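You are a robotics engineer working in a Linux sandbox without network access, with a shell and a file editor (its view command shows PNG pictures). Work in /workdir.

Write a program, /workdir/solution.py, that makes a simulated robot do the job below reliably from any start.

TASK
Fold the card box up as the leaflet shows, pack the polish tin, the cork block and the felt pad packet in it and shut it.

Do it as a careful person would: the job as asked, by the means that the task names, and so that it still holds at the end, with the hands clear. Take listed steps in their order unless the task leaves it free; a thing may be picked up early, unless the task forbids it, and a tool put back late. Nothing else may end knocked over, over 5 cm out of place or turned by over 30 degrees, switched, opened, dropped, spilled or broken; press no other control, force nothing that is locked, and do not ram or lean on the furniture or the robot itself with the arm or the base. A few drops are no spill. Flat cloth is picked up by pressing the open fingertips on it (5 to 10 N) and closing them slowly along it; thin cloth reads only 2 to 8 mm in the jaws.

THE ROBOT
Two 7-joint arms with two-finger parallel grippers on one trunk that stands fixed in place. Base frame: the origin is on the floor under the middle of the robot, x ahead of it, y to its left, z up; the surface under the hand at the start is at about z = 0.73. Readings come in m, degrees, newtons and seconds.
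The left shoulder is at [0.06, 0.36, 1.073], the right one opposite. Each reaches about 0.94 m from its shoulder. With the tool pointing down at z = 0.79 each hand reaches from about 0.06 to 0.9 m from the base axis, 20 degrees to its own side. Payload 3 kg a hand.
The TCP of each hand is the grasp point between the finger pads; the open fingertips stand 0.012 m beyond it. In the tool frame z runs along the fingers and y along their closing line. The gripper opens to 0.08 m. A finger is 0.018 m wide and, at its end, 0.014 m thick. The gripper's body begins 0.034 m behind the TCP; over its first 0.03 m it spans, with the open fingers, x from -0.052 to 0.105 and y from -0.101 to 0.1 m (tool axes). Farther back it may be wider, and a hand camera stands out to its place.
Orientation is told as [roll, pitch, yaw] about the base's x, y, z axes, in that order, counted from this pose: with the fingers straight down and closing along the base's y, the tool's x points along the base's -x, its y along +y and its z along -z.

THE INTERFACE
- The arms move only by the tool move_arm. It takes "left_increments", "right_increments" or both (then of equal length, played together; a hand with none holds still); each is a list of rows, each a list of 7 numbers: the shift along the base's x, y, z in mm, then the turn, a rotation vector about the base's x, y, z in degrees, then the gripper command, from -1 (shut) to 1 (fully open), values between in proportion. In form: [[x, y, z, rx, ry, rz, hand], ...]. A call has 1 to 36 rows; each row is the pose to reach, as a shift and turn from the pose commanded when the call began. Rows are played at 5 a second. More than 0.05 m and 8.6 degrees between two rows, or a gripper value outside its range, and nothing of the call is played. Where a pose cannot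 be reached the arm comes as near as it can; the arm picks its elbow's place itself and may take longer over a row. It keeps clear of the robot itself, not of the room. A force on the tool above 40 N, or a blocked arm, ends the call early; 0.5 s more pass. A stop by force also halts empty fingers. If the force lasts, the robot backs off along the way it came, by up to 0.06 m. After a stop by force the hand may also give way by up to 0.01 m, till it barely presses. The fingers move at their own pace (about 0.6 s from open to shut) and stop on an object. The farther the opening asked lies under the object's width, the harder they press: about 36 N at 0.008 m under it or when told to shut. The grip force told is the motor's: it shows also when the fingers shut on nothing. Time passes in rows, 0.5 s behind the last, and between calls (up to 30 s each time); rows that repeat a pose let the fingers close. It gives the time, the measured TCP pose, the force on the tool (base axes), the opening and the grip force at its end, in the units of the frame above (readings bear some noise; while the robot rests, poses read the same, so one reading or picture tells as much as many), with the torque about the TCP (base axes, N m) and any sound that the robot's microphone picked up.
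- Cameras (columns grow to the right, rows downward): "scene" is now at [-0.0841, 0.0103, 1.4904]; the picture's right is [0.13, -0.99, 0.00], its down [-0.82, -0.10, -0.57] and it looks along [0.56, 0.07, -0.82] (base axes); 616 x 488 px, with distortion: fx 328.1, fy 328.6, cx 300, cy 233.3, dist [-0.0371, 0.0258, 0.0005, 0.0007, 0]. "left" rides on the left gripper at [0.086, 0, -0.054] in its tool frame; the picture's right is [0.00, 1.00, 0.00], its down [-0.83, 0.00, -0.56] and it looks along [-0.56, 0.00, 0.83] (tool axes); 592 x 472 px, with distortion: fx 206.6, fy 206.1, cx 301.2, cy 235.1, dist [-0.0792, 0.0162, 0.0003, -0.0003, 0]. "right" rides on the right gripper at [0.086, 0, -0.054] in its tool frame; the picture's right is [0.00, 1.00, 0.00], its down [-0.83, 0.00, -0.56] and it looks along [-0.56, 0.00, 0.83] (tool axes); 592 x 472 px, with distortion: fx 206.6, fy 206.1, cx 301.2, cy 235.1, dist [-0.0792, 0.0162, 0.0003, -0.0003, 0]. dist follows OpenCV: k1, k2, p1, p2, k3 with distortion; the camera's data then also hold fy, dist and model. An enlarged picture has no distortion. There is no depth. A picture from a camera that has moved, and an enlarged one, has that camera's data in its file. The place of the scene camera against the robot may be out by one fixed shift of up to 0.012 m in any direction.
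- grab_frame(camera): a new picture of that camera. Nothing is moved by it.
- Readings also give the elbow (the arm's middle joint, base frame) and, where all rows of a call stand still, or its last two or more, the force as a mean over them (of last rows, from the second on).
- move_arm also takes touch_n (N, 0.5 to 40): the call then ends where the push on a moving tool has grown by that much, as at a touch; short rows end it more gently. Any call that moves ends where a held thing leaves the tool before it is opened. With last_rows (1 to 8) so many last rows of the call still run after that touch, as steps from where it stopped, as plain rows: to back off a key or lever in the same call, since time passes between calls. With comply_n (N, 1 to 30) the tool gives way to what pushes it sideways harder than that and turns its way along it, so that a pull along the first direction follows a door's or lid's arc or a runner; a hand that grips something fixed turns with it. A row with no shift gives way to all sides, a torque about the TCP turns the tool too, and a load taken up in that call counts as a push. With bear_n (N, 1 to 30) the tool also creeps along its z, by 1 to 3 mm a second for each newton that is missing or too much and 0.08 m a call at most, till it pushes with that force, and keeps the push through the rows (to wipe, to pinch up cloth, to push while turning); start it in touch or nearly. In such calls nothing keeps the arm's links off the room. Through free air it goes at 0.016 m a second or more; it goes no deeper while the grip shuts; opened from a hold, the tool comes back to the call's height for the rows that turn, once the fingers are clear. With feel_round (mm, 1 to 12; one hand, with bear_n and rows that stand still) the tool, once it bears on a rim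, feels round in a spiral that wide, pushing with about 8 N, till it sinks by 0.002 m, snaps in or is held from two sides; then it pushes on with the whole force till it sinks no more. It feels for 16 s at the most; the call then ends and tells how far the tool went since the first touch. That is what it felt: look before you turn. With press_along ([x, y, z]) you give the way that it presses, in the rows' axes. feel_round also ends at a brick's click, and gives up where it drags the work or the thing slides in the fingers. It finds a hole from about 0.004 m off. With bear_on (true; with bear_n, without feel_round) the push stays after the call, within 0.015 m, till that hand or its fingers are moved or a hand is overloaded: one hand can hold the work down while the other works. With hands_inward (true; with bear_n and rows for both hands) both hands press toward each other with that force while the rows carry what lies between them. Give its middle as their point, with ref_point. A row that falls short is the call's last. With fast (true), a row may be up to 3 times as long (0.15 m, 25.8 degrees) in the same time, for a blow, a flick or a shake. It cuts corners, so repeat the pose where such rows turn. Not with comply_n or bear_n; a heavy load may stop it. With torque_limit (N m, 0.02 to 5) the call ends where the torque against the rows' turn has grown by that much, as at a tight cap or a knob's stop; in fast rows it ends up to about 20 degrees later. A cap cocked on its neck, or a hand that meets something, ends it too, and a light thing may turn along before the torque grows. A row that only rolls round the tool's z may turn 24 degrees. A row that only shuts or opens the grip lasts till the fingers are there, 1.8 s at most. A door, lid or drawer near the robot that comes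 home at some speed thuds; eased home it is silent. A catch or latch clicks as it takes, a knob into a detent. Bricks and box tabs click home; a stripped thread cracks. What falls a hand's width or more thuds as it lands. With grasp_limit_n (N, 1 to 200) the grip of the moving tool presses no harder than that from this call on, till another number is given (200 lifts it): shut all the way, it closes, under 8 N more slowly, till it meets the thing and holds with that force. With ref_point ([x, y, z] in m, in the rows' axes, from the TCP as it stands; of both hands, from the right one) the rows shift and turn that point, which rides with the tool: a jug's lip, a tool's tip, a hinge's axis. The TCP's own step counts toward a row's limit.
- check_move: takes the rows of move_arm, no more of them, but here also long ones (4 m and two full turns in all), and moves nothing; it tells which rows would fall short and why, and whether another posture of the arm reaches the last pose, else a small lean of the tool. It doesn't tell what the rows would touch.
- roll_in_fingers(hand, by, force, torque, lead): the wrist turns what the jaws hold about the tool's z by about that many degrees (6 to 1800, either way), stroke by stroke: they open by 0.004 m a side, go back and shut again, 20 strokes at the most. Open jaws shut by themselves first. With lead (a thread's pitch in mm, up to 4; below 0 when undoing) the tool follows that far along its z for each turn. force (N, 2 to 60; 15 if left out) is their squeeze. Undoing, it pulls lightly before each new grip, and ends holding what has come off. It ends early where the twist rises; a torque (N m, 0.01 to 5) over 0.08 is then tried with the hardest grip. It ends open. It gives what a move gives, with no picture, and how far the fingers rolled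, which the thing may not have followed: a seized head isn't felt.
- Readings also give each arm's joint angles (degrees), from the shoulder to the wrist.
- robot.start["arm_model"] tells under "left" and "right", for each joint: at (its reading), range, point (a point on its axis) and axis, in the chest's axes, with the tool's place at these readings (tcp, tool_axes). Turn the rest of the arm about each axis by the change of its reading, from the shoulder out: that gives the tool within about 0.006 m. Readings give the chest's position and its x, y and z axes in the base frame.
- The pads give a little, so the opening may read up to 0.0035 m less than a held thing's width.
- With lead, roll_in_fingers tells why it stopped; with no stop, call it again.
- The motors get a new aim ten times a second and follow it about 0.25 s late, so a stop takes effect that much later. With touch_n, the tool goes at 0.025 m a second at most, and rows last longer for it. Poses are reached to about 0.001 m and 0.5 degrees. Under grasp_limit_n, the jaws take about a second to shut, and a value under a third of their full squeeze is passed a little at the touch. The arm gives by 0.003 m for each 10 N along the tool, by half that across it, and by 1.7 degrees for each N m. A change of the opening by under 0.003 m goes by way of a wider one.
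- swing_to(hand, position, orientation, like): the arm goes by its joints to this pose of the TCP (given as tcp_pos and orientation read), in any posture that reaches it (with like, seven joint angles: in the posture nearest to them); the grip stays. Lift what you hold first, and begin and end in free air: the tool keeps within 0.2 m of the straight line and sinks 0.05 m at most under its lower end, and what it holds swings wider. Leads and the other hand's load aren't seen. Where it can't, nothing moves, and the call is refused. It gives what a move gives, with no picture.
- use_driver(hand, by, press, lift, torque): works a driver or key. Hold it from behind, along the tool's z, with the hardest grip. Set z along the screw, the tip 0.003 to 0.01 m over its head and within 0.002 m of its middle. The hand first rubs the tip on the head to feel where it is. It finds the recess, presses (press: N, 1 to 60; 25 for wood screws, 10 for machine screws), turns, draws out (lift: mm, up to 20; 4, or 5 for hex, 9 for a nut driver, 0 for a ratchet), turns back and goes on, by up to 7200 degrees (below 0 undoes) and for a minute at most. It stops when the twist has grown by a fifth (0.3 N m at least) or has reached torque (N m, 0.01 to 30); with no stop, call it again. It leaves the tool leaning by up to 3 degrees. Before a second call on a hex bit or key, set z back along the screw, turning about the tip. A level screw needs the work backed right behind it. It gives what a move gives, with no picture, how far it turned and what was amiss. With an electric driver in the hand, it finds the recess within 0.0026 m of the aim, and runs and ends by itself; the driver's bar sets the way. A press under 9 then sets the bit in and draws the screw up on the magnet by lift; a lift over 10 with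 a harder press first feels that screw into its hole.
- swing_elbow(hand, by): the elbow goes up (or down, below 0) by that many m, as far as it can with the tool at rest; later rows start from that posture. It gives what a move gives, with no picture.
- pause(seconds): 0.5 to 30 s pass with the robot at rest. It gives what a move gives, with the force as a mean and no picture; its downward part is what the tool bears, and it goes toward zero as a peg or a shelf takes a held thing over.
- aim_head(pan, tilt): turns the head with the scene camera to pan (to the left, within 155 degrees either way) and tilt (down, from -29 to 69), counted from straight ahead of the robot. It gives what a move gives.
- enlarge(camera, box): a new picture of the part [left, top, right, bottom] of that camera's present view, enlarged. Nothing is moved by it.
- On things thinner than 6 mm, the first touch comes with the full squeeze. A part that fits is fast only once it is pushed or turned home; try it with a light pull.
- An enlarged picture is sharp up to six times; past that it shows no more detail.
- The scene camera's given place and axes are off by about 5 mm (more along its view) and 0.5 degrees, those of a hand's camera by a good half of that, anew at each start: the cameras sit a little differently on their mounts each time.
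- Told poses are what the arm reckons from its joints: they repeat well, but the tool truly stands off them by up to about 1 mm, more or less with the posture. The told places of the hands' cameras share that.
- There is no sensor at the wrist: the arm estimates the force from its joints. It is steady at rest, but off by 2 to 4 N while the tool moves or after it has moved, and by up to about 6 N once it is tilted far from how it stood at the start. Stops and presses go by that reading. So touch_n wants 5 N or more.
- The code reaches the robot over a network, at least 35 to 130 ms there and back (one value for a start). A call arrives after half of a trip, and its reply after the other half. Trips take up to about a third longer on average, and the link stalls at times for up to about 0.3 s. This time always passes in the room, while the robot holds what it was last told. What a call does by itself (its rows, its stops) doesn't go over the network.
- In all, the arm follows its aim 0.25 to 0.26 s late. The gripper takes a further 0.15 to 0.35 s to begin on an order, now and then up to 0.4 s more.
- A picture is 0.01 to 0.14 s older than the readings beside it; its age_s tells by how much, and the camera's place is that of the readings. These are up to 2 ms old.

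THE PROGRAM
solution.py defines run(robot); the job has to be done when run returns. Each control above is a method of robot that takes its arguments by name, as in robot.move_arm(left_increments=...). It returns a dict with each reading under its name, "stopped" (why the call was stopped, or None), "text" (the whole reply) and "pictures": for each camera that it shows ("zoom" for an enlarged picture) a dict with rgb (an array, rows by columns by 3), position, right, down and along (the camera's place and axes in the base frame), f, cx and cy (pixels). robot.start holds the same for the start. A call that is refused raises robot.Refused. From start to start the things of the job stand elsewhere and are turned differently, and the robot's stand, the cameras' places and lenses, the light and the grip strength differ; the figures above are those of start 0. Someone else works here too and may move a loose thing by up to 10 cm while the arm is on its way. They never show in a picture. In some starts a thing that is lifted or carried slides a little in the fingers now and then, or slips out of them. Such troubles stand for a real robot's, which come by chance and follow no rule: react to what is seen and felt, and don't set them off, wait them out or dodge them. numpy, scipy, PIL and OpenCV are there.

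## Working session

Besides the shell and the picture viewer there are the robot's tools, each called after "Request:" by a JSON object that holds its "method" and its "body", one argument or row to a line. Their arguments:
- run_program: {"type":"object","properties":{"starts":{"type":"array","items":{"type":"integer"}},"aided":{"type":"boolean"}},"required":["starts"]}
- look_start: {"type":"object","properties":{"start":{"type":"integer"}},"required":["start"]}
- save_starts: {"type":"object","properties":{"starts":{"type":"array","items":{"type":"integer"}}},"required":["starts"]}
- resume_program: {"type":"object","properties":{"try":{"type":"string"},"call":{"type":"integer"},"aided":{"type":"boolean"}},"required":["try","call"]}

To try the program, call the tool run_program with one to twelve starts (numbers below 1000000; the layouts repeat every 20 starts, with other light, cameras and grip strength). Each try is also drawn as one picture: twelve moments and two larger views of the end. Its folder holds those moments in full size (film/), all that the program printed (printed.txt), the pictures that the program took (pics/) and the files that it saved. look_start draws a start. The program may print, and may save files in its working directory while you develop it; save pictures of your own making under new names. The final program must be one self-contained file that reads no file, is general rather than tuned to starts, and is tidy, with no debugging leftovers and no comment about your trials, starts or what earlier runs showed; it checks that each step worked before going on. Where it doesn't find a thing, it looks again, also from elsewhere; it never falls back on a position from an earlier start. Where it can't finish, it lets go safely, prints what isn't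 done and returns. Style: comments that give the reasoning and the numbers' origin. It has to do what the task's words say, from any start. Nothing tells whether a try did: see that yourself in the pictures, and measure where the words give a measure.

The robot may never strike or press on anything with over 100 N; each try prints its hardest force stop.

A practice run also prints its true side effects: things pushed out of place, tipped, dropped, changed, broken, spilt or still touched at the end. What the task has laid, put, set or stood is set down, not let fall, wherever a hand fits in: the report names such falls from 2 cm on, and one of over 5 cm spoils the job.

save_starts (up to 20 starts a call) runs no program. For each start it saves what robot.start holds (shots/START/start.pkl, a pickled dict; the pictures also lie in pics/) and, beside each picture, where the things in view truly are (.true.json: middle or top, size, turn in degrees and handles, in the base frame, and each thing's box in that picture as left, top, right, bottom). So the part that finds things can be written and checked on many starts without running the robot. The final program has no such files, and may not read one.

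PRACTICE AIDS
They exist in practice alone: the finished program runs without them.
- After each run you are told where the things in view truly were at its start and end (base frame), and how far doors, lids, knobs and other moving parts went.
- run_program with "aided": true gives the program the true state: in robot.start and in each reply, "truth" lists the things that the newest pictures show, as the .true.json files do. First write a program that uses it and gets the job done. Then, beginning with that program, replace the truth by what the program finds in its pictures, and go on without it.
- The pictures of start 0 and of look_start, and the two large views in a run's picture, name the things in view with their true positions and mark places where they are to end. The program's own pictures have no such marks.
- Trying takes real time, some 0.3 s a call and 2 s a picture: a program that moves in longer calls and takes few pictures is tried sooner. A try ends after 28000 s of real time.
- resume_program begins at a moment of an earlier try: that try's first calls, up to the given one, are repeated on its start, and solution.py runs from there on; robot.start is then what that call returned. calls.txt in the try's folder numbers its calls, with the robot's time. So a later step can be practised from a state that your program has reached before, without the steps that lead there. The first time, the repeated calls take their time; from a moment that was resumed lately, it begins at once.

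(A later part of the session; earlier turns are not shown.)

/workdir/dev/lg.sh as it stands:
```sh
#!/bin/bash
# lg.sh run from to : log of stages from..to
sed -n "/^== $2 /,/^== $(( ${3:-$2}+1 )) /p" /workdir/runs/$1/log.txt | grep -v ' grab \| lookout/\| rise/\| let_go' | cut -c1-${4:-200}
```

Request:
{"method": "run_program", "body": {
  "starts": [3,4,5,6,7,8,9,10],
  "aided": true
}}

```text
start 3: the program ran to its end; ended at 516 s after 294 calls; force stops 0; side effects: none; picture: runs/039_start3/film.png
truly, at the start (base frame, m): card box middle [0.663, 0.166, 0.731], turned 136.0 degrees; polish tin middle [0.759, -0.364, 0.74], turned 7.0 degrees; card box inside top [0.661, 0.165, 0.733], turned 136.0 degrees; cork block middle [0.691, -0.082, 0.739], turned -74.0 degrees; felt pad packet middle [0.696, 0.508, 0.74], turned 81.0 degrees; card box right side middle [0.583, 0.243, 0.731], turned to 0.0 degrees (shut 90.0, open 0.0); card box right front ear middle [0.664, 0.328, 0.731], turned to -0.0 degrees (shut 90.0, open 0.0); card box right back ear middle [0.503, 0.159, 0.731], turned to 0.0 degrees (shut 90.0, open 0.0); card box lid flap middle [0.433, -0.074, 0.731], turned to 0.0 degrees (shut 90.0, open 0.0); card box left lid wing middle [0.577, -0.069, 0.731], turned to 0.0 degrees (shut 90.0, open 0.0); card box front wall middle [0.743, 0.25, 0.731], turned to -0.0 degrees (shut 90.0, open 0.0); card box wall top middle [0.761, 0.27, 0.731], turned to -0.0 degrees (shut 90.0, open 0.0); card box lid middle [0.506, 0.002, 0.731], turned to 0.0 degrees (shut 90.0, open 0.0); card box back wall middle [0.583, 0.082, 0.731], turned to -0.0 degrees (shut 90.0, open 0.0); card box inner wall middle [0.78, 0.289, 0.731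], turned to 0.0 degrees (shut 90.0, open 0.0); card box left back ear middle [0.663, 0.007, 0.731], turned to 0.0 degrees (shut 90.0, open 0.0)
truly, at the end (base frame, m): card box middle [0.526, 0.114, 0.731], turned -180.0 degrees; polish tin middle [0.759, -0.364, 0.74], turned 7.0 degrees; card box inside top [0.526, 0.113, 0.733], turned -180.0 degrees; cork block middle [0.753, -0.081, 0.739], turned -90.0 degrees; felt pad packet middle [0.696, 0.508, 0.74], turned 81.0 degrees; card box lid flap middle [0.529, -0.185, 0.834], turned to -35.6 degrees (shut 90.0, open 0.0); card box wall top middle [0.526, 0.203, 0.779], turned to 91.7 degrees (shut 90.0, open 0.0); card box front wall middle [0.526, 0.206, 0.756], turned to 89.4 degrees (shut 90.0, open 0.0); card box inner wall middle [0.526, 0.199, 0.756], turned to 87.5 degrees (shut 90.0, open 0.0); card box right lid wing middle [0.427, -0.099, 0.785], turned to 0.1 degrees (shut 90.0, open 0.0); card box right side middle [0.44, 0.114, 0.756], turned to 89.8 degrees (shut 90.0, open 0.0); card box lid middle [0.528, -0.096, 0.784], turned to 33.7 degrees (shut 90.0, open 0.0); card box left lid wing middle [0.629, -0.097, 0.786], turned to 0.2 degrees (shut 90.0, open 0.0); card box left side middle [0.613, 0.115, 0.756], turned to 89.4 degrees (shut 90.0, open 0.0); card box right back ear middle [0.467, 0.024, 0.756], turned to 85.4 degrees (shut 90.0, open 0.0)
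truly, parts that move: card box right side turns from 90 (shut) to 0 (open) degrees: 0 at the start, -0.5 to 155.9 on the way, 89.8 at the end; card box right front ear turns from 90 (shut) to 0 (open) degrees: -0 at the start, -62.5 to 149.3 on the way, 89.6 at the end; card box right back ear turns from 90 (shut) to 0 (open) degrees: 0 at the start, -62.4 to 148.1 on the way, 85.4 at the end; card box lid flap turns from 90 (shut) to 0 (open) degrees: 0 at the start, -68.2 to 1.8 on the way, -35.6 at the end; card box left lid wing turns from 90 (shut) to 0 (open) degrees: 0 at the start, 0 to 0.3 on the way, 0.2 at the end; card box front wall turns from 90 (shut) to 0 (open) degrees: -0 at the start, -0 to 90.7 on the way, 89.4 at the end; card box wall top turns from 90 (shut) to 0 (open) degrees: -0 at the start, -0 to 98.2 on the way, 91.7 at the end; card box lid turns from 90 (shut) to 0 (open) degrees: 0 at the start, -1.3 to 103.8 on the way, 33.7 at the end
Stopped: the back wall Raising the back wall did not work

start 4: the program ran to its end; ended at 102 s after 97 calls; force stops 0; side effects: none; picture: runs/039_start4/film.png
truly, at the start (base frame, m): card box middle [0.484, -0.104, 0.731], turned 14.0 degrees; polish tin middle [0.305, -0.28, 0.74], turned 47.0 degrees; card box inside top [0.483, -0.103, 0.733], turned 14.0 degrees; cork block middle [0.416, -0.376, 0.739], turned -132.0 degrees; felt pad packet middle [0.428, 0.382, 0.74], turned 178.0 degrees; card box inner wall middle [0.525, -0.269, 0.731], turned to 0.0 degrees (shut 90.0, open 0.0); card box wall top middle [0.518, -0.243, 0.731], turned to -0.0 degrees (shut 90.0, open 0.0); card box left front ear middle [0.405, -0.245, 0.731], turned to -0.0 degrees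 (shut 90.0, open 0.0); card box front wall middle [0.511, -0.217, 0.731], turned to -0.0 degrees (shut 90.0, open 0.0); card box lid middle [0.43, 0.115, 0.731], turned to 0.0 degrees (shut 90.0, open 0.0); card box back wall middle [0.456, 0.008, 0.731], turned to -0.0 degrees (shut 90.0, open 0.0); card box right lid wing middle [0.527, 0.143, 0.731], turned to 0.0 degrees (shut 90.0, open 0.0); card box right back ear middle [0.563, 0.034, 0.731], turned to 0.0 degrees (shut 90.0, open 0.0); card box right front ear middle [0.619, -0.192, 0.731], turned to -0.0 degrees (shut 90.0, open 0.0); card box left lid wing middle [0.331, 0.094, 0.731], turned to 0.0 degrees (shut 90.0, open 0.0); card box left side middle [0.376, -0.131, 0.731], turned to 0.0 degrees (shut 90.0, open 0.0)
truly, at the end (base frame, m): card box middle [0.484, -0.104, 0.731], turned 14.0 degrees; polish tin middle [0.305, -0.28, 0.74], turned 47.0 degrees; card box inside top [0.483, -0.103, 0.733], turned 14.0 degrees; cork block middle [0.449, -0.429, 0.739], turned -90.0 degrees; felt pad packet middle [0.51, 0.38, 0.74], turned 180.0 degrees; card box left front ear middle [0.405, -0.245, 0.731], turned to -0.0 degrees (shut 90.0, open 0.0); card box lid flap middle [0.404, 0.218, 0.731], turned to 0.0 degrees (shut 90.0, open 0.0); card box inner wall middle [0.525, -0.269, 0.731], turned to 0.0 degrees (shut 90.0, open 0.0); card box wall top middle [0.518, -0.243, 0.731], turned to -0.0 degrees (shut 90.0, open 0.0); card box front wall middle [0.511, -0.217, 0.731], turned to -0.0 degrees (shut 90.0, open 0.0); card box left side middle [0.376, -0.131, 0.731], turned to 0.0 degrees (shut 90.0, open 0.0); card box lid middle [0.43, 0.115, 0.731], turned to 0.0 degrees (shut 90.0, open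 0.0); card box right lid wing middle [0.527, 0.143, 0.731], turned to 0.0 degrees (shut 90.0, open 0.0); card box left lid wing middle [0.331, 0.094, 0.731], turned to 0.0 degrees (shut 90.0, open 0.0); card box right front ear middle [0.619, -0.192, 0.731], turned to -0.0 degrees (shut 90.0, open 0.0); card box left back ear middle [0.349, -0.019, 0.731], turned to 0.0 degrees (shut 90.0, open 0.0)
truly, parts that move: card box inner wall turns from 90 (shut) to 0 (open) degrees: 0 at the start, 0 to 0 on the way, 0 at the end; card box wall top turns from 90 (shut) to 0 (open) degrees: -0 at the start, -0 to -0 on the way, -0 at the end; card box left front ear turns from 90 (shut) to 0 (open) degrees: -0 at the start, -0 to -0 on the way, -0 at the end; card box front wall turns from 90 (shut) to 0 (open) degrees: -0 at the start, -0 to -0 on the way, -0 at the end; card box lid turns from 90 (shut) to 0 (open) degrees: 0 at the start, 0 to 0 on the way, 0 at the end; card box back wall turns from 90 (shut) to 0 (open) degrees: -0 at the start, -0 to -0 on the way, -0 at the end; card box right lid wing turns from 90 (shut) to 0 (open) degrees: 0 at the start, 0 to 0 on the way, 0 at the end; card box right back ear turns from 90 (shut) to 0 (open) degrees: 0 at the start, 0 to 0 on the way, 0 at the end
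Moving the polish tin: swing_to was refused: it found no way there; nothing moved
Moving the polish tin: swing_to was refused: it found no way there; nothing moved
Moving the polish tin: swing_to was refused: it found no way there; nothing moved
Moving the polish tin: swing_to was refused: it found no way there; nothing moved
Moving the polish tin: swing_to was refused: it found no way there; nothing moved
Stopped: making room the polish tin could not be moved

start 5: the program ran to its end; ended at 672 s after 399 calls; force stops 2, the hardest at 40 N; side effects: none; picture: runs/039_start5/film.png
truly, at the start (base frame, m): card box middle [0.418, -0.078, 0.731], turned 10.0 degrees; polish tin middle [0.473, -0.332, 0.74], turned -46.0 degrees; card box inside top [0.417, -0.077, 0.733], turned 10.0 degrees; cork block middle [0.675, -0.256, 0.739], turned -119.0 degrees; felt pad packet middle [0.55, 0.378, 0.74], turned 74.0 degrees; leaflet middle [0.769, 0.06, 0.863], turned -86.0 degrees; card box right back ear middle [0.506, 0.054, 0.731], turned to 0.0 degrees (shut 90.0, open 0.0); card box inner wall middle [0.448, -0.246, 0.731], turned to 0.0 degrees (shut 90.0, open 0.0); card box right front ear middle [0.547, -0.175, 0.731], turned to -0.0 degrees (shut 90.0, open 0.0); card box right lid wing middle [0.476, 0.165, 0.731], turned to 0.0 degrees (shut 90.0, open 0.0); card box wall top middle [0.443, -0.219, 0.731], turned to -0.0 degrees (shut 90.0, open 0.0); card box front wall middle [0.438, -0.192, 0.731], turned to -0.0 degrees (shut 90.0, open 0.0); card box right side middle [0.527, -0.059, 0.731], turned to 0.0 degrees (shut 90.0, open 0.0); card box back wall middle [0.397, 0.036, 0.731], turned to -0.0 degrees (shut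 90.0, open 0.0); card box lid middle [0.378, 0.144, 0.731], turned to 0.0 degrees (shut 90.0, open 0.0); card box left front ear middle [0.33, -0.213, 0.731], turned to -0.0 degrees (shut 90.0, open 0.0)
truly, at the end (base frame, m): card box middle [0.391, -0.115, 0.731], turned 0.0 degrees; polish tin middle [0.411, -0.4, 0.74], turned -45.0 degrees; card box inside top [0.391, -0.113, 0.733], turned 0.0 degrees; cork block middle [0.356, -0.142, 0.742], turned 180.0 degrees; felt pad packet middle [0.594, 0.294, 0.74], turned 85.0 degrees; card box lid flap middle [0.393, 0.172, 0.846], turned to 74.0 degrees (shut 90.0, open 0.0); card box wall top middle [0.391, -0.203, 0.779], turned to 94.8 degrees (shut 90.0, open 0.0); card box front wall middle [0.39, -0.207, 0.756], turned to 89.4 degrees (shut 90.0, open 0.0); card box inner wall middle [0.391, -0.199, 0.755], turned to 84.3 degrees (shut 90.0, open 0.0); card box right front ear middle [0.448, -0.204, 0.756], turned to 89.6 degrees (shut 90.0, open 0.0); card box left lid wing middle [0.314, 0.094, 0.804], turned to 99.0 degrees (shut 90.0, open 0.0); card box lid middle [0.393, 0.099, 0.787], turned to 9.3 degrees (shut 90.0, open 0.0); card box right lid wing middle [0.472, 0.093, 0.804], turned to 98.6 degrees (shut 90.0, open 0.0); card box left side middle [0.305, -0.114, 0.756], turned to 89.8 degrees (shut 90.0, open 0.0); card box right side middle [0.478, -0.115, 0.756], turned to 89.9 degrees (shut 90.0, open 0.0); card box left back ear middle [0.332, -0.025, 0.756], turned to 87.2 degrees (shut 90.0, open 0.0)
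truly, parts that move: card box right back ear turns from 90 (shut) to 0 (open) degrees: 0 at the start, -67.1 to 147.9 on the way, 84.6 at the end; card box inner wall turns from 90 (shut) to 0 (open) degrees: 0 at the start, -1.2 to 106.1 on the way, 84.3 at the end; card box right front ear turns from 90 (shut) to 0 (open) degrees: -0 at the start, -67.1 to 147 on the way, 89.6 at the end; card box right lid wing turns from 90 (shut) to 0 (open) degrees: 0 at the start, 0 to 169.6 on the way, 98.6 at the end; card box wall top turns from 90 (shut) to 0 (open) degrees: -0 at the start, -0 to 98.2 on the way, 94.8 at the end; card box front wall turns from 90 (shut) to 0 (open) degrees: -0 at the start, -0 to 90.6 on the way, 89.4 at the end; card box right side turns from 90 (shut) to 0 (open) degrees: 0 at the start, 0 to 157.4 on the way, 89.9 at the end; card box back wall turns from 90 (shut) to 0 (open) degrees: -0 at the start, -0.4 to 23.4 on the way, 18.2 at the end
Placing the blank: stopped in row 6 (left hand): the force on the tool passed its limit at 40 N (the readings are from after the stop); the commanded pose is now the measured one
Placing the blank: stopped in row 4 (left hand): the force on the tool passed its limit at 40 N (the readings are from after the stop); the commanded pose is now the measured one
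Moving the felt pad packet: there is no room to grasp the felt pad packet
Moving the felt pad packet: there is no room to grasp the felt pad packet
Moving the felt pad packet: there is no room to grasp the felt pad packet
Moving the felt pad packet: there is no room to grasp the felt pad packet
Moving the felt pad packet: there is no room to grasp the felt pad packet
Stopped: packing the felt pad packet the felt pad packet could not be moved

start 6: the program ran to its end; ended at 769 s after 447 calls; force stops 1, the hardest at 40 N; side effects: none; picture: runs/039_start6/film.png
truly, at the start (base frame, m): card box middle [0.549, 0.036, 0.731], turned -175.0 degrees; polish tin middle [0.398, -0.281, 0.74], turned 103.0 degrees; card box inside top [0.549, 0.034, 0.733], turned -175.0 degrees; cork block middle [0.441, -0.44, 0.739], turned -145.0 degrees; felt pad packet middle [0.419, 0.342, 0.74], turned -155.0 degrees; card box left front ear middle [0.648, 0.163, 0.731], turned to -0.0 degrees (shut 90.0, open 0.0); card box lid flap middle [0.579, -0.295, 0.731], turned to 0.0 degrees (shut 90.0, open 0.0); card box inner wall middle [0.534, 0.206, 0.731], turned to 0.0 degrees (shut 90.0, open 0.0); card box wall top middle [0.536, 0.179, 0.731], turned to -0.0 degrees (shut 90.0, open 0.0); card box front wall middle [0.538, 0.152, 0.731], turned to -0.0 degrees (shut 90.0, open 0.0); card box lid middle [0.569, -0.189, 0.731], turned to 0.0 degrees (shut 90.0, open 0.0); card box right lid wing middle [0.469, -0.201, 0.731], turned to 0.0 degrees (shut 90.0, open 0.0); leaflet middle [0.823, 0.077, 0.863], turned -70.0 degrees; card box left lid wing middle [0.67, -0.183, 0.731], turned to 0.0 degrees (shut 90.0, open 0.0); card box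 left side middle [0.659, 0.046, 0.731], turned to 0.0 degrees (shut 90.0, open 0.0); card box right front ear middle [0.428, 0.143, 0.731], turned to -0.0 degrees (shut 90.0, open 0.0)
truly, at the end (base frame, m): card box middle [0.405, 0.12, 0.731], turned -180.0 degrees; polish tin middle [0.445, 0.112, 0.743], turned 102.0 degrees; card box inside top [0.405, 0.118, 0.733], turned -180.0 degrees; cork block middle [0.37, 0.149, 0.742], turned -179.0 degrees; felt pad packet middle [0.373, 0.077, 0.743], turned -180.0 degrees; card box lid flap middle [0.405, 0.057, 0.954], turned to -6.7 degrees (shut 90.0, open 0.0); card box wall top middle [0.404, 0.208, 0.779], turned to 94.8 degrees (shut 90.0, open 0.0); card box front wall middle [0.404, 0.212, 0.756], turned to 89.4 degrees (shut 90.0, open 0.0); card box inner wall middle [0.404, 0.205, 0.755], turned to 84.3 degrees (shut 90.0, open 0.0); card box right lid wing middle [0.326, 0.044, 0.849], turned to 97.7 degrees (shut 90.0, open 0.0); card box lid middle [0.405, 0.026, 0.852], turned to 55.2 degrees (shut 90.0, open 0.0); card box left lid wing middle [0.484, 0.045, 0.849], turned to 98.3 degrees (shut 90.0, open 0.0); card box right side middle [0.318, 0.119, 0.756], turned to 89.8 degrees (shut 90.0, open 0.0); card box left side middle [0.491, 0.121, 0.756], turned to 89.8 degrees (shut 90.0, open 0.0); card box right back ear middle [0.346, 0.03, 0.756], turned to 87.0 degrees (shut 90.0, open 0.0); card box left back ear middle [0.465, 0.031, 0.756], turned to 87.0 degrees (shut 90.0, open 0.0)
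truly, parts that move: card box left front ear turns from 90 (shut) to 0 (open) degrees: -0 at the start, -68 to 147.4 on the way, 89.6 at the end; card box lid flap turns from 90 (shut) to 0 (open) degrees: 0 at the start, -51.7 to 129.1 on the way, -6.7 at the end; card box inner wall turns from 90 (shut) to 0 (open) degrees: 0 at the start, -1.4 to 104.2 on the way, 84.3 at the end; card box wall top turns from 90 (shut) to 0 (open) degrees: -0 at the start, -0 to 98.3 on the way, 94.8 at the end; card box front wall turns from 90 (shut) to 0 (open) degrees: -0 at the start, -0 to 90.6 on the way, 89.4 at the end; card box lid turns from 90 (shut) to 0 (open) degrees: 0 at the start, -1.6 to 89 on the way, 55.2 at the end; card box right lid wing turns from 90 (shut) to 0 (open) degrees: 0 at the start, -0.6 to 168.7 on the way, 97.7 at the end; card box left lid wing turns from 90 (shut) to 0 (open) degrees: 0 at the start, 0 to 169.7 on the way, 98.3 at the end
Moving the polish tin: the polish tin is not where it was put
Shutting the lid: stopped in row 2 (left hand): the force on the tool passed its limit at 40 N (the readings are from after the stop); the commanded pose is now the measured one
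Stopped: shutting the lid the box was not found again

start 7: the program ran to its end; ended at 709 s after 414 calls; force stops 0; side effects: none; picture: runs/039_start7/film.png
truly, at the start (base frame, m): card box middle [0.607, -0.049, 0.731], turned 12.0 degrees; polish tin middle [0.553, -0.336, 0.74], turned 38.0 degrees; card box inside top [0.607, -0.047, 0.733], turned 12.0 degrees; cork block middle [0.62, -0.426, 0.739], turned 32.0 degrees; felt pad packet middle [0.653, 0.343, 0.74], turned -75.0 degrees; card box lid middle [0.561, 0.173, 0.731], turned to 0.0 degrees (shut 90.0, open 0.0); card box back wall middle [0.584, 0.064, 0.731], turned to -0.0 degrees (shut 90.0, open 0.0); card box inner wall middle [0.642, -0.216, 0.731], turned to 0.0 degrees (shut 90.0, open 0.0); card box right lid wing middle [0.659, 0.196, 0.731], turned to 0.0 degrees (shut 90.0, open 0.0); card box left lid wing middle [0.462, 0.155, 0.731], turned to 0.0 degrees (shut 90.0, open 0.0); card box left front ear middle [0.523, -0.186, 0.731], turned to -0.0 degrees (shut 90.0, open 0.0); card box right back ear middle [0.692, 0.086, 0.731], turned to 0.0 degrees (shut 90.0, open 0.0); card box wall top middle [0.636, -0.189, 0.731], turned to -0.0 degrees (shut 90.0, open 0.0); card box left back ear middle [0.476, 0.041, 0.731], turned to 0.0 degrees (shut 90.0, open 0.0); card box lid flap middle [0.54, 0.276, 0.731], turned to 0.0 degrees (shut 90.0, open 0.0); card box front wall middle [0.631, -0.162, 0.731], turned to -0.0 degrees (shut 90.0, open 0.0)
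truly, at the end (base frame, m): card box middle [0.491, -0.108, 0.731], turned 0.0 degrees; card box wall top middle [0.49, -0.196, 0.779], turned to 93.6 degrees (shut 90.0, open 0.0); card box front wall middle [0.49, -0.199, 0.756], turned to 89.4 degrees (shut 90.0, open 0.0); card box inner wall middle [0.49, -0.192, 0.755], turned to 85.6 degrees (shut 90.0, open 0.0); card box lid middle [0.491, -0.1, 0.776], turned to 94.6 degrees (shut 90.0, open 0.0); card box back wall middle [0.491, -0.015, 0.756], turned to 87.6 degrees (shut 90.0, open 0.0); card box left lid wing middle [0.411, -0.103, 0.758], turned to 97.6 degrees (shut 90.0, open 0.0); card box left side middle [0.404, -0.107, 0.756], turned to 89.6 degrees (shut 90.0, open 0.0); card box right side middle [0.578, -0.108, 0.756], turned to 89.6 degrees (shut 90.0, open 0.0); card box left back ear middle [0.432, -0.019, 0.756], turned to 89.4 degrees (shut 90.0, open 0.0); leaflet middle [0.905, 0.06, 0.863], turned -71.0 degrees
truly, parts that move: card box lid turns from 90 (shut) to 0 (open) degrees: 0 at the start, -0.9 to 94.7 on the way, 94.6 at the end; card box back wall turns from 90 (shut) to 0 (open) degrees: -0 at the start, -0.4 to 87.6 on the way, 87.6 at the end; card box inner wall turns from 90 (shut) to 0 (open) degrees: 0 at the start, -1.4 to 107.3 on the way, 85.6 at the end; card box right lid wing turns from 90 (shut) to 0 (open) degrees: 0 at the start, 0 to 169.3 on the way, 98 at the end; card box left lid wing turns from 90 (shut) to 0 (open) degrees: 0 at the start, 0 to 168.9 on the way, 97.6 at the end; card box left front ear turns from 90 (shut) to 0 (open) degrees: -0 at the start, -58.8 to 147.6 on the way, 89.6 at the end; card box right back ear turns from 90 (shut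) to 0 (open) degrees: 0 at the start, -61.4 to 146.8 on the way, 89.4 at the end; card box wall top turns from 90 (shut) to 0 (open) degrees: -0 at the start, -0 to 98.1 on the way, 93.6 at the end
Moving the polish tin: stopped in row 10 (right hand): the held thing left the tool; the commanded pose is now the measured one
done

start 8: the program ran to its end; ended at 642 s after 358 calls; force stops 0; side effects: none; picture: runs/039_start8/film.png
truly, at the start (base frame, m): card box middle [0.583, -0.083, 0.731], turned -11.0 degrees; polish tin middle [0.458, -0.388, 0.74], turned -171.0 degrees; card box inside top [0.584, -0.081, 0.733], turned -11.0 degrees; cork block middle [0.392, -0.18, 0.739], turned 84.0 degrees; felt pad packet middle [0.63, 0.411, 0.74], turned -66.0 degrees; card box lid middle [0.626, 0.139, 0.731], turned to 0.0 degrees (shut 90.0, open 0.0); card box lid flap middle [0.645, 0.244, 0.731], turned to 0.0 degrees (shut 90.0, open 0.0); card box left lid wing middle [0.527, 0.161, 0.731], turned to 0.0 degrees (shut 90.0, open 0.0); card box right lid wing middle [0.725, 0.124, 0.731], turned to 0.0 degrees (shut 90.0, open 0.0); card box back wall middle [0.605, 0.031, 0.731], turned to 0.0 degrees (shut 90.0, open 0.0); card box left back ear middle [0.496, 0.051, 0.731], turned to 0.0 degrees (shut 90.0, open 0.0); leaflet middle [0.86, 0.164, 0.863], turned -73.0 degrees; card box right back ear middle [0.713, 0.01, 0.731], turned to 0.0 degrees (shut 90.0, open 0.0); card box inner wall middle [0.552, -0.25, 0.731], turned to 0.0 degrees (shut 90.0, open 0.0); card box wall top middle [0.557, -0.224, 0.731], turned to 0.0 degrees (shut 90.0, open 0.0); card box right front ear middle [0.67, -0.219, 0.732], turned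 to -0.0 degrees (shut 90.0, open 0.0)
truly, at the end (base frame, m): card box middle [0.481, -0.095, 0.731], turned -2.0 degrees; card box wall top middle [0.479, -0.184, 0.779], turned to 92.9 degrees (shut 90.0, open 0.0); card box front wall middle [0.479, -0.187, 0.756], turned to 89.4 degrees (shut 90.0, open 0.0); card box inner wall middle [0.479, -0.18, 0.756], turned to 86.2 degrees (shut 90.0, open 0.0); card box lid flap middle [0.479, -0.175, 0.753], turned to 85.1 degrees (shut 90.0, open 0.0); card box lid middle [0.481, -0.088, 0.776], turned to 94.6 degrees (shut 90.0, open 0.0); card box back wall middle [0.484, -0.003, 0.756], turned to 87.5 degrees (shut 90.0, open 0.0); card box left lid wing middle [0.402, -0.088, 0.757], turned to 96.9 degrees (shut 90.0, open 0.0); card box left side middle [0.395, -0.093, 0.756], turned to 89.7 degrees (shut 90.0, open 0.0); card box right side middle [0.568, -0.098, 0.756], turned to 89.6 degrees (shut 90.0, open 0.0); leaflet middle [0.86, 0.164, 0.863], turned -73.0 degrees
truly, parts that move: card box lid turns from 90 (shut) to 0 (open) degrees: 0 at the start, -0.9 to 94.6 on the way, 94.6 at the end; card box lid flap turns from 90 (shut) to 0 (open) degrees: 0 at the start, 0 to 130.8 on the way, 85.1 at the end; card box left lid wing turns from 90 (shut) to 0 (open) degrees: 0 at the start, 0 to 167.3 on the way, 96.9 at the end; card box right lid wing turns from 90 (shut) to 0 (open) degrees: 0 at the start, 0 to 170 on the way, 98.3 at the end; card box back wall turns from 90 (shut) to 0 (open) degrees: 0 at the start, -0.4 to 87.5 on the way, 87.5 at the end; card box left back ear turns from 90 (shut) to 0 (open) degrees: 0 at the start, -63.2 to 148.1 on the way, 89.4 at the end; card box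 right back ear turns from 90 (shut) to 0 (open) degrees: 0 at the start, -57.7 to 148 on the way, 89.4 at the end; card box inner wall turns from 90 (shut) to 0 (open) degrees: 0 at the start, -1 to 105 on the way, 86.2 at the end
Moving the felt pad packet: stopped in row 34 (left hand): the held thing left the tool; the commanded pose is now the measured one
done

start 9: the program ran to its end; ended at 701 s after 400 calls; force stops 1, the hardest at 40 N; side effects: none; picture: runs/039_start9/film.png
truly, at the start (base frame, m): card box middle [0.615, 0.016, 0.731], turned -3.0 degrees; polish tin middle [0.522, -0.345, 0.74], turned 100.0 degrees; card box inside top [0.615, 0.018, 0.733], turned -3.0 degrees; cork block middle [0.689, -0.266, 0.739], turned -52.0 degrees; felt pad packet middle [0.489, 0.36, 0.74], turned 45.0 degrees; card box lid middle [0.625, 0.242, 0.731], turned to 0.0 degrees (shut 90.0, open 0.0); card box inner wall middle [0.608, -0.154, 0.731], turned to 0.0 degrees (shut 90.0, open 0.0); card box wall top middle [0.609, -0.127, 0.731], turned to -0.0 degrees (shut 90.0, open 0.0); card box left front ear middle [0.499, -0.096, 0.731], turned to -0.0 degrees (shut 90.0, open 0.0); card box back wall middle [0.62, 0.132, 0.731], turned to -0.0 degrees (shut 90.0, open 0.0); card box front wall middle [0.61, -0.099, 0.731], turned to -0.0 degrees (shut 90.0, open 0.0); card box right lid wing middle [0.726, 0.241, 0.731], turned to 0.0 degrees (shut 90.0, open 0.0); card box left lid wing middle [0.525, 0.25, 0.731], turned to 0.0 degrees (shut 90.0, open 0.0); card box lid flap middle [0.63, 0.348, 0.731], turned to 0.0 degrees (shut 90.0, open 0.0); card box right back ear middle [0.731, 0.126, 0.731], turned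 to 0.0 degrees (shut 90.0, open 0.0); card box left back ear middle [0.51, 0.136, 0.731], turned to 0.0 degrees (shut 90.0, open 0.0)
truly, at the end (base frame, m): card box middle [0.53, -0.103, 0.731], turned -2.0 degrees; card box wall top middle [0.528, -0.192, 0.779], turned to 90.9 degrees (shut 90.0, open 0.0); card box front wall middle [0.528, -0.195, 0.756], turned to 89.4 degrees (shut 90.0, open 0.0); card box inner wall middle [0.528, -0.188, 0.756], turned to 88.3 degrees (shut 90.0, open 0.0); card box lid flap middle [0.528, -0.183, 0.753], turned to 85.1 degrees (shut 90.0, open 0.0); card box lid middle [0.531, -0.096, 0.776], turned to 94.6 degrees (shut 90.0, open 0.0); card box back wall middle [0.533, -0.011, 0.756], turned to 87.5 degrees (shut 90.0, open 0.0); card box left side middle [0.444, -0.101, 0.756], turned to 89.6 degrees (shut 90.0, open 0.0); card box right side middle [0.617, -0.106, 0.756], turned to 89.6 degrees (shut 90.0, open 0.0); leaflet middle [0.908, 0.072, 0.863], turned -84.0 degrees
truly, parts that move: card box lid turns from 90 (shut) to 0 (open) degrees: 0 at the start, -1 to 94.6 on the way, 94.6 at the end; card box inner wall turns from 90 (shut) to 0 (open) degrees: 0 at the start, -1.4 to 105.3 on the way, 88.3 at the end; card box wall top turns from 90 (shut) to 0 (open) degrees: -0 at the start, -0 to 98.2 on the way, 90.9 at the end; card box left front ear turns from 90 (shut) to 0 (open) degrees: -0 at the start, -57.2 to 149.6 on the way, 89.6 at the end; card box back wall turns from 90 (shut) to 0 (open) degrees: -0 at the start, -0.4 to 87.5 on the way, 87.5 at the end; card box front wall turns from 90 (shut) to 0 (open) degrees: -0 at the start, -0 to 90.8 on the way, 89.4 at the end; card box right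 lid wing turns from 90 (shut) to 0 (open) degrees: 0 at the start, 0 to 168.8 on the way, 97.7 at the end; card box left lid wing turns from 90 (shut) to 0 (open) degrees: 0 at the start, 0 to 168.7 on the way, 97.6 at the end
Placing the blank: stopped in row 15 (left hand): the force on the tool passed its limit at 40 N (the readings are from after the stop); the commanded pose is now the measured one
done

start 10: the program ran to its end; ended at 674 s after 384 calls; force stops 0; side effects: none; picture: runs/039_start10/film.png
truly, at the start (base frame, m): card box middle [0.698, -0.103, 0.731], turned 28.0 degrees; polish tin middle [0.643, -0.447, 0.74], turned -117.0 degrees; card box inside top [0.697, -0.101, 0.733], turned 28.0 degrees; cork block middle [0.519, -0.258, 0.739], turned 85.0 degrees; felt pad packet middle [0.642, 0.358, 0.74], turned -94.0 degrees; card box right lid wing middle [0.677, 0.147, 0.731], turned to 0.0 degrees (shut 90.0, open 0.0); card box lid flap middle [0.54, 0.19, 0.731], turned to 0.0 degrees (shut 90.0, open 0.0); card box lid middle [0.59, 0.096, 0.731], turned to 0.0 degrees (shut 90.0, open 0.0); card box right back ear middle [0.74, 0.051, 0.731], turned to 0.0 degrees (shut 90.0, open 0.0); card box back wall middle [0.643, -0.001, 0.731], turned to -0.0 degrees (shut 90.0, open 0.0); card box left front ear middle [0.656, -0.259, 0.731], turned to -0.0 degrees (shut 90.0, open 0.0); card box left lid wing middle [0.5, 0.051, 0.731], turned to 0.0 degrees (shut 90.0, open 0.0); card box left side middle [0.6, -0.155, 0.731], turned to 0.0 degrees (shut 90.0, open 0.0); card box left back ear middle [0.546, -0.054, 0.731], turned to 0.0 degrees (shut 90.0, open 0.0); card box right side middle [0.795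, -0.05, 0.731], turned to 0.0 degrees (shut 90.0, open 0.0); card box front wall middle [0.753, -0.205, 0.731], turned to -0.0 degrees (shut 90.0, open 0.0)
truly, at the end (base frame, m): card box wall top middle [0.534, -0.19, 0.779], turned to 92.6 degrees (shut 90.0, open 0.0); card box front wall middle [0.534, -0.194, 0.756], turned to 89.4 degrees (shut 90.0, open 0.0); card box inner wall middle [0.534, -0.186, 0.756], turned to 86.6 degrees (shut 90.0, open 0.0); card box lid flap middle [0.534, -0.182, 0.753], turned to 85.1 degrees (shut 90.0, open 0.0); card box lid middle [0.533, -0.095, 0.776], turned to 94.6 degrees (shut 90.0, open 0.0); card box back wall middle [0.532, -0.009, 0.756], turned to 87.6 degrees (shut 90.0, open 0.0); card box left lid wing middle [0.454, -0.098, 0.758], turned to 98.3 degrees (shut 90.0, open 0.0); card box left side middle [0.446, -0.103, 0.756], turned to 89.6 degrees (shut 90.0, open 0.0); card box right side middle [0.62, -0.1, 0.756], turned to 89.6 degrees (shut 90.0, open 0.0)
truly, parts that move: card box right lid wing turns from 90 (shut) to 0 (open) degrees: 0 at the start, 0 to 169.4 on the way, 98 at the end; card box lid flap turns from 90 (shut) to 0 (open) degrees: 0 at the start, 0 to 130.4 on the way, 85.1 at the end; card box lid turns from 90 (shut) to 0 (open) degrees: 0 at the start, -0.9 to 94.6 on the way, 94.6 at the end; card box right back ear turns from 90 (shut) to 0 (open) degrees: 0 at the start, -54 to 146.9 on the way, 89.4 at the end; card box back wall turns from 90 (shut) to 0 (open) degrees: -0 at the start, -0.2 to 87.6 on the way, 87.6 at the end; card box left front ear turns from 90 (shut) to 0 (open) degrees: -0 at the start, -62.6 to 147.8 on the way, 89.6 at the end; card box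 left lid wing turns from 90 (shut) to 0 (open) degrees: 0 at the start, -1 to 169.9 on the way, 98.3 at the end; card box left side turns from 90 (shut) to 0 (open) degrees: 0 at the start, -0.5 to 156 on the way, 89.6 at the end
done
```

```bash
cd /workdir; dev/lg.sh 039_start3 7 7 170 | grep -v 'hold/\|bear/' | head -36; echo; grep -n "raise_back" runs/039_start{7,9}/log.txt | grep -v "hold\|let_go" | cut -c1-150
```

```text
== 7 the back wall t=416 
241 swin hold_rim/raise_back L(528,219,152.3) F -1,0,-1|1,0,1  
245 swin raise_back/back_wall R(524,-271,126.3) F -2,-2,17|4,2,-1  
246  raise_back L(528,208,62.7) F 0,1,15|4,2,-2  box=526,112,y180,t14 lid=-1
247  raise_back R(526,-232,40.5) F 0,0,15|3,2,-1  wt=89
248  raise_back L(528,196,63.0) F 1,0,17|3,1,-1  box=526,109,y180,t1 fl=1 iw=90 fw=90 lid=7
249  raise_back R(527,52,219.7) F 1,-2,17|4,1,-1  box=526,109,y180,t3 wt=91 fl=2 iw=88 lid=93
250  raise_back R(526,-208,102.5) F -1,0,17|4,1,-1  box=527,114,y-180,t0 fl=-21 lid=38 Ls=90
251  raise_back R(525,-268,182.4) F 1,0,15|4,1,-2  Rbe=85 bw=4
   LOOK 527.4,114.9,y0.2 n174 o0.91 back wall 11, lid 25
258 swin hold_rim/raise_back L(527,225,151.9) F 0,-2,-1|1,1,1  
263 swin raise_back/back_wall R(528,-264,126.3) F 0,-1,18|3,1,-1  Ls=89
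264  raise_back R(529,-226,40.8) F 0,-2,18|3,1,-1  
265  raise_back R(528,58,219.5) F -1,-2,18|5,1,-1  wt=92 fl=-16 lid=101
266  raise_back R(528,-203,102.4) F -2,-2,20|2,0,1  fl=-68 fw=89 lid=39
267  raise_back R(528,-262,181.6) F 0,-3,18|4,1,-3  fl=-34 lid=34 bw=2
   LOOK 526.4,115.2,y0.4 n200 o0.93 back wall 2, lid 34
274 swin hold_rim/raise_back L(526,226,151.8) F 0,-1,0|2,0,1  
278 swin raise_back/back_wall R(529,-264,126.5) F -2,-1,15|3,1,-1  
279  raise_back L(526,215,62.6) F -3,-1,16|3,1,-1  box=526,117,y-180,t13 fw=89
280  raise_back R(529,-226,39.7) F -2,-1,15|3,0,-3  box=527,117,y-180,t12
281  raise_back L(527,203,62.8) F -1,0,18|2,1,-2  box=527,114,y-180,t0 fw=90
282  raise_back R(527,59,219.4) F 0,-1,18|3,1,-1  fl=-26 lid=104
283  raise_back R(529,-202,102.3) F -1,0,18|4,-2,1  fl=-67 lid=38
284  raise_back R(530,-261,181.4) F -1,-1,18|4,1,-1  fl=-36 lid=34
   LOOK 527.4,115.1,y0.4 n175 o0.94 back wall 5, lid 26
292 swin rest/part L(380,330,319.6) F 1,-2,-2|1,1,1  
294 swin rest/part R(380,-330,320.5) F 0,-2,-2|1,1,2  

runs/039_start7/log.txt:257:243 swin raise_back/back_wall L(487,272,126.3) F -1,-2,-1|-3,-1,19  
runs/039_start7/log.txt:258:244  raise_back R(492,-207,62.3) F -1,-1,-1|-2,0,16  box=491,-111,y1,t13 fw=89 lid=-1
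runs/039_start7/log.txt:259:245  raise_back L(487,234,39.5) F 0,-1,0|-2,0,19  
runs/039_start7/log.txt:260:246  raise_back R(492,-196,62.7) F 0,-1,-1|-3,-2,21  box=491,-108,y1,t1 fl=1 fw=90 lid=7
runs/039_start7/log.txt:261:247  raise_back L(490,-50,218.4) F -1,0,-2|-2,-1,20  box=492,-108,y1,t2 wt=94 fl=2 lid=38
runs/039_start7/log.txt:262:248  raise_back L(487,209,101.2) F 1,0,-2|-2,0,22  box=492,-108,y1,t0 fw=89 fl=1 lid=15
runs/039_start7/log.txt:263:249  raise_back L(486,270,180.9) F 0,-1,-1|-1,0,19  
runs/039_start9/log.txt:275:261 swin raise_back/back_wall L(541,272,126.7) F -1,0,0|-1,1,20  fw=90
runs/039_start9/log.txt:276:262  raise_back R(525,-204,62.8) F -1,0,0|0,2,18  box=529,-109,y-2,t11 wt=90 iw=89 fw=89 Rfe=90 lid=-1
runs/039_start9/log.txt:277:263  raise_back L(539,234,40.6) F -2,0,0|1,2,19  
runs/039_start9/log.txt:278:264  raise_back R(525,-194,63.0) F -2,1,0|-1,-1,19  box=529,-107,y-2,t0 fl=1 fw=90 Lfe=91 Rfe=91 lid=8
runs/039_start9/log.txt:279:265  raise_back L(529,-49,219.1) F -1,0,2|-1,0,18  fl=2 lid=22
runs/039_start9/log.txt:280:266  raise_back L(538,210,102.1) F -1,0,2|-2,0,17  fl=1 Lfe=90 Rfe=90 lid=7
runs/039_start9/log.txt:281:267  raise_back L(540,270,181.7) F -1,-1,1|-2,0,18  
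```

```bash
cd /workdir; dev/lg.sh 039_start6 13 13 190 | head -30;  grep -n "STOP" runs/039_start{5,9}/log.txt -B3 | cut -c1-210
```

```text
== 13 shutting the lid t=622 
358 swin hold_rim/shut L(402,220,155.0) F 1,-2,0|-1,0,1  
359  hold/hold_rim L(403,198,73.7) F 1,0,1|-1,-2,1  
360  hold/hold_rim L(403,198,65.5) F -2,-1,20|-2,-2,1  fw=90
361 swin shut R(409,-245,118.5) F -1,-1,19|0,0,0  poli=445,102,743,y103,t0
362  shut R(409,-200,28.6) F -1,-1,21|0,-2,0  
363  shut R(404,80,192.8) F -1,-1,20|0,0,1  cork=370,133,743,y-179,t0 lid=29
364  shut R(403,132,125.2) F -1,0,19|-1,0,1  cork=370,133,742,y-179,t0 lid=63
365  shut L(403,197,65.9) F 1,0,1|1,-1,0  STOP row 2 (left hand): F passed its limit at 40 N (the readings are from after the stop) poli=444,103,743,y103,t0 cork=369,133,742,y-179,t0 fw=89 l
366  grip/lift L(402,197,65.9) F 0,0,0|0,-1,1  poli=444,103,743,y104,t0
368  grip/lift L(403,198,77.6) F 0,0,1|-1,0,1  
373 swin rest/part L(380,330,320.2) F 1,-1,1|0,0,0  poli=445,107,743,y103,t0 felt=373,72,743,y-179,t0
375 swin rest/part R(380,-330,320.1) F -1,0,0|-2,0,-1  felt=373,72,743,y-179,t0 fl=1 lid=33
376 paus is_shut L(380,330,320.1) R(380,-330,320.1) F -2,0,1|-2,-1,0  
   LOOK 404.0,110.7,y0.5 n344 o0.92 back wall 47, lid 32
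381 swin hold_rim/shut L(403,223,155.4) F 1,0,0|0,-1,0  
382  hold/hold_rim L(403,201,73.7) F 0,-1,0|-1,-1,0  
383  hold/hold_rim L(403,201,65.1) F -3,-2,20|-2,-1,0  fw=90
384 swin shut R(406,-115,127.0) F -3,0,21|0,-1,0  
385  shut R(404,44,175.3) F 0,-4,14|0,0,0  box=405,113,y-179,t1 poli=445,108,744,y103,t1 cork=370,140,743,y-179,t1 felt=373,73,744,y-180,t1 fw=89 lid=45
386  shut R(404,136,125.8) F 0,-2,6|-1,-3,0  box=404,114,y-180,t4 poli=445,109,749,y103,t4 cork=370,142,746,y-179,t4 felt=373,75,751,y-180,t4 lid=62 fl=-8
387  shut L(402,238,92.4) F 0,-1,0|0,-3,0  box=404,121,y-180,t0 poli=444,112,743,y103,t0 cork=369,149,742,y-179,t0 felt=373,78,743,y-180,t0 lid=61 fl=-7
388  shut R(404,143,111.5) F 0,-1,0|0,0,1  poli=445,112,743,y103,t0 lid=68
389  shut L(403,199,92.5) F 0,1,0|0,-2,2  box=405,120,y-180,t0 cork=370,149,742,y-179,t0 felt=373,77,743,y-180,t0 fl=-30 lid=69
390  shut L(404,202,70.5) R(404,149,92.6) F 0,1,-2|-1,-2,5  poli=445,111,743,y102,t0 fl=-52 lid=77
391  shut L(402,276,104.7) F -1,0,0|0,-1,1  lid=78 fl=-7
392  shut R(404,151,82.3) F -1,0,1|0,-1,1  poli=445,112,743,y102,t0 lid=82
393  shut R(404,151,75.0) F -1,0,0|-1,-1,1  lid=86
394  shut R(405,152,71.1) F 0,0,-1|0,-1,1  lid=87
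395  shut R(405,152,67.6) F 0,0,0|-1,-1,5  lid=89
runs/039_start5/log.txt-17-15  grip/take R(472,-337,19.3) F 1,0,-1|-1,2,-1  poli=473,-337,740,y-45,t0
runs/039_start5/log.txt-18-16  put/park R(410,-400,34.3) F 1,-1,-1|2,2,-1  poli=412,-400,755,y-45,t0
runs/039_start5/log.txt-19-17  put/park R(411,-400,34.2) F 1,-2,-1|2,1,-1  
runs/039_start5/log.txt:20:18  put/park R(410,-400,19.3) F 0,2,-1|0,1,0  STOP row 5 (right hand): F changed by as much as was asked poli=411,-400,740,y-45,t0
--
runs/039_start5/log.txt-27-25 grab refind_box 
runs/039_start5/log.txt-28-26  drag L(378,150,74.5) R(427,-122,73.7) F 1,0,0|0,0,0  
runs/039_start5/log.txt-29-27  drag L(378,150,28.2) R(428,-122,28.2) F 0,0,1|1,1,1  
runs/039_start5/log.txt:30:28  feel_level/drag R(427,-122,16.7) F 1,0,0|-2,1,0  STOP row 8 (right hand): F changed by as much as was asked 
runs/039_start5/log.txt:31:29  feel_level/drag L(377,150,16.7) F 1,1,0|-2,0,0  STOP row 7 (left hand): F changed by as much as was asked 
runs/039_start5/log.txt:32:30  drag L(392,134,16.7) R(411,-142,16.8) F 1,1,2|0,2,0  STOP row 6 (left hand): F passed its limit at 40 N (the readings are from after the stop) box=412,-96,y6,t0
--
runs/039_start5/log.txt-55-53 grab refind_box 
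runs/039_start5/log.txt-56-54  drag L(390,134,74.2) R(419,-140,73.2) F 0,0,-1|1,2,0  
runs/039_start5/log.txt-57-55  drag L(390,134,27.9) R(418,-140,27.7) F -2,-1,0|0,3,-2  
runs/039_start5/log.txt:58:56  feel_level/drag R(419,-140,16.6) F 0,0,-2|-2,0,-1  STOP row 8 (right hand): F changed by as much as was asked 
runs/039_start5/log.txt:59:57  feel_level/drag L(391,134,16.9) F -1,-1,1|0,1,-1  STOP row 8 (left hand): F changed by as much as was asked box=413,-96,y6,t0
runs/039_start5/log.txt:60:58  drag L(394,132,16.6) R(412,-146,16.9) F 0,2,0|0,1,0  STOP row 4 (left hand): F passed its limit at 40 N (the readings are from after the stop) box=408,-100,y4,t0
--
runs/039_start5/log.txt-80-78 grab refind_box 
runs/039_start5/log.txt-81-79  drag L(392,140,74.3) R(413,-137,73.8) F 0,2,1|-2,3,0  
runs/039_start5/log.txt-82-80  drag L(392,140,28.1) R(413,-136,28.0) F 0,0,-1|1,0,0  
runs/039_start5/log.txt:83:81  feel_level/drag R(413,-136,16.7) F 0,0,0|1,1,0  STOP row 8 (right hand): F changed by as much as was asked 
runs/039_start5/log.txt:84:82  feel_level/drag L(392,140,16.7) F -1,0,0|1,2,0  STOP row 7 (left hand): F changed by as much as was asked 
--
runs/039_start5/log.txt-221-211  let_go/roll_front L(436,-61,19.0) F 0,3,1|1,0,2  box=395,-113,y1,t0
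runs/039_start5/log.txt-222-212  rise/let_go L(436,-61,99.3) F 0,-1,-3|1,1,3  
runs/039_start5/log.txt-223-213  roll_front L(435,59,148.8) F 0,-1,-1|1,0,2  
runs/039_start5/log.txt:224:214  roll_front R(366,-189,33.9) F 0,-1,0|1,2,0  STOP row 12 (right hand): the held thing left the tool box=396,-112,y1,t1 iw=43
--
runs/039_start5/log.txt-341-323  grip/take R(676,-252,19.5) F 0,-2,0|0,1,-2  cork=674,-255,740,y-120,t0
runs/039_start5/log.txt-342-324  put/pack R(360,-142,44.5) F 0,0,0|2,0,-1  cork=356,-142,765,y-180,t0
runs/039_start5/log.txt-343-325  put/pack R(360,-142,45.0) F 1,-1,-1|2,1,-1  
runs/039_start5/log.txt:344:326  put/pack R(359,-142,22.4) F 1,-2,0|0,0,-1  STOP row 7 (right hand): F changed by as much as was asked cork=356,-142,743,y180,t0
--
runs/039_start9/log.txt-17-15  grip/take R(691,-266,19.8) F 0,-3,2|2,2,2  cork=690,-267,740,y-53,t0
runs/039_start9/log.txt-18-16  put/park R(760,-270,34.8) F -1,-1,1|-1,2,2  cork=758,-270,754,y-90,t0
runs/039_start9/log.txt-19-17  put/park R(760,-270,34.7) F 0,-1,1|-1,0,3  
runs/039_start9/log.txt:20:18  put/park R(760,-270,19.7) F 0,-1,1|0,2,2  STOP row 5 (right hand): F changed by as much as was asked cork=759,-270,740,y-90,t0
--
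runs/039_start9/log.txt-31-29  grip/take L(490,361,19.0) F -1,-2,1|0,-1,0  felt=489,360,740,y44,t0
runs/039_start9/log.txt-32-30  put/park L(490,460,34.2) F 1,0,0|-1,-1,4  felt=488,460,755,y1,t0
runs/039_start9/log.txt-33-31  put/park L(490,460,34.3) F 0,-1,-1|0,0,3  
runs/039_start9/log.txt:34:32  put/park L(490,460,18.9) F 0,0,2|0,1,3  STOP row 5 (left hand): F changed by as much as was asked felt=488,460,740,y0,t0
--
runs/039_start9/log.txt-45-43  grip/take R(522,-348,19.0) F 0,-1,0|-1,2,2  poli=522,-348,740,y100,t0
runs/039_start9/log.txt-46-44  put/park R(600,-400,33.8) F 0,-1,1|0,3,1  poli=600,-400,755,y100,t0
runs/039_start9/log.txt-47-45  put/park R(600,-400,33.7) F 0,-2,1|0,0,1  
runs/039_start9/log.txt:48:46  put/park R(600,-400,19.0) F 0,-1,0|0,2,1  STOP row 5 (right hand): F changed by as much as was asked poli=600,-400,740,y100,t0
--
runs/039_start9/log.txt-55-53 grab refind_box 
runs/039_start9/log.txt-56-54  drag L(624,250,73.9) R(612,-27,74.3) F -1,-1,0|0,2,0  
runs/039_start9/log.txt-57-55  drag L(624,250,27.9) R(612,-27,28.1) F -1,-2,0|-1,2,3  
runs/039_start9/log.txt:58:56  feel_level/drag R(612,-27,16.2) F -1,-2,0|0,2,1  STOP row 9 (right hand): F changed by as much as was asked 
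runs/039_start9/log.txt:59:57  feel_level/drag L(623,250,17.0) F -1,-1,1|0,2,1  STOP row 8 (left hand): F changed by as much as was asked 
runs/039_start9/log.txt:60:58  drag L(558,160,16.8) R(556,-118,16.5) F 1,-1,2|0,3,3  STOP row 15 (left hand): F passed its limit at 40 N (the readings are from after the stop) box=570,-63,y-1,t0
--
runs/039_start9/log.txt-83-81 grab refind_box 
runs/039_start9/log.txt-84-82  drag L(574,171,74.0) R(568,-106,72.5) F -2,-1,2|0,2,1  
runs/039_start9/log.txt-85-83  drag L(574,170,28.1) R(568,-107,26.7) F -1,-1,0|-2,0,3  
runs/039_start9/log.txt:86:84  feel_level/drag R(568,-107,16.3) F -1,-1,0|0,2,3  STOP row 7 (right hand): F changed by as much as was asked 
runs/039_start9/log.txt:87:85  feel_level/drag L(574,170,17.0) F -2,-1,1|0,1,3  STOP row 8 (left hand): F changed by as much as was asked box=571,-63,y-1,t0
--
runs/039_start9/log.txt-351-333  grip/take R(758,-273,19.2) F 0,1,2|0,1,2  
runs/039_start9/log.txt-352-334  put/pack R(497,-132,54.4) F -1,2,0|-1,1,1  cork=495,-132,774,y-3,t0
runs/039_start9/log.txt-353-335  put/pack R(498,-131,45.5) F 0,1,0|2,2,1  cork=496,-131,766,y-3,t0
runs/039_start9/log.txt:354:336  put/pack R(498,-132,22.5) F 0,2,1|-1,1,1  STOP row 7 (right hand): F changed by as much as was asked cork=496,-132,742,y-2,t0
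--
runs/039_start9/log.txt-367-348  put/pack L(679,-72,59.7) F -1,-1,0|1,0,0  felt=678,-71,780,y-2,t0
runs/039_start9/log.txt-368-349  put/pack L(500,-65,34.5) F 0,1,0|1,0,2  felt=500,-65,755,y-2,t0
runs/039_start9/log.txt-369-350  put/pack L(500,-66,34.4) F -1,1,0|0,1,2  
runs/039_start9/log.txt:370:351  put/pack L(501,-66,22.7) F 0,0,1|0,1,2  STOP row 4 (left hand): F changed by as much as was asked felt=500,-66,743,y-2,t0
--
runs/039_start9/log.txt-382-362  grip/take R(600,-399,19.0) F 0,2,2|0,1,1  poli=600,-400,741,y99,t0
runs/039_start9/log.txt-383-363  put/pack R(568,-101,54.2) F -1,-1,2|0,0,1  poli=568,-101,776,y98,t0
runs/039_start9/log.txt-384-364  put/pack R(568,-102,46.6) F -1,-1,2|0,0,2  poli=568,-102,768,y98,t0
runs/039_start9/log.txt:385:365  put/pack R(569,-101,21.5) F -1,-1,2|0,2,0  STOP row 7 (right hand): F changed by as much as was asked poli=568,-102,743,y98,t0
```

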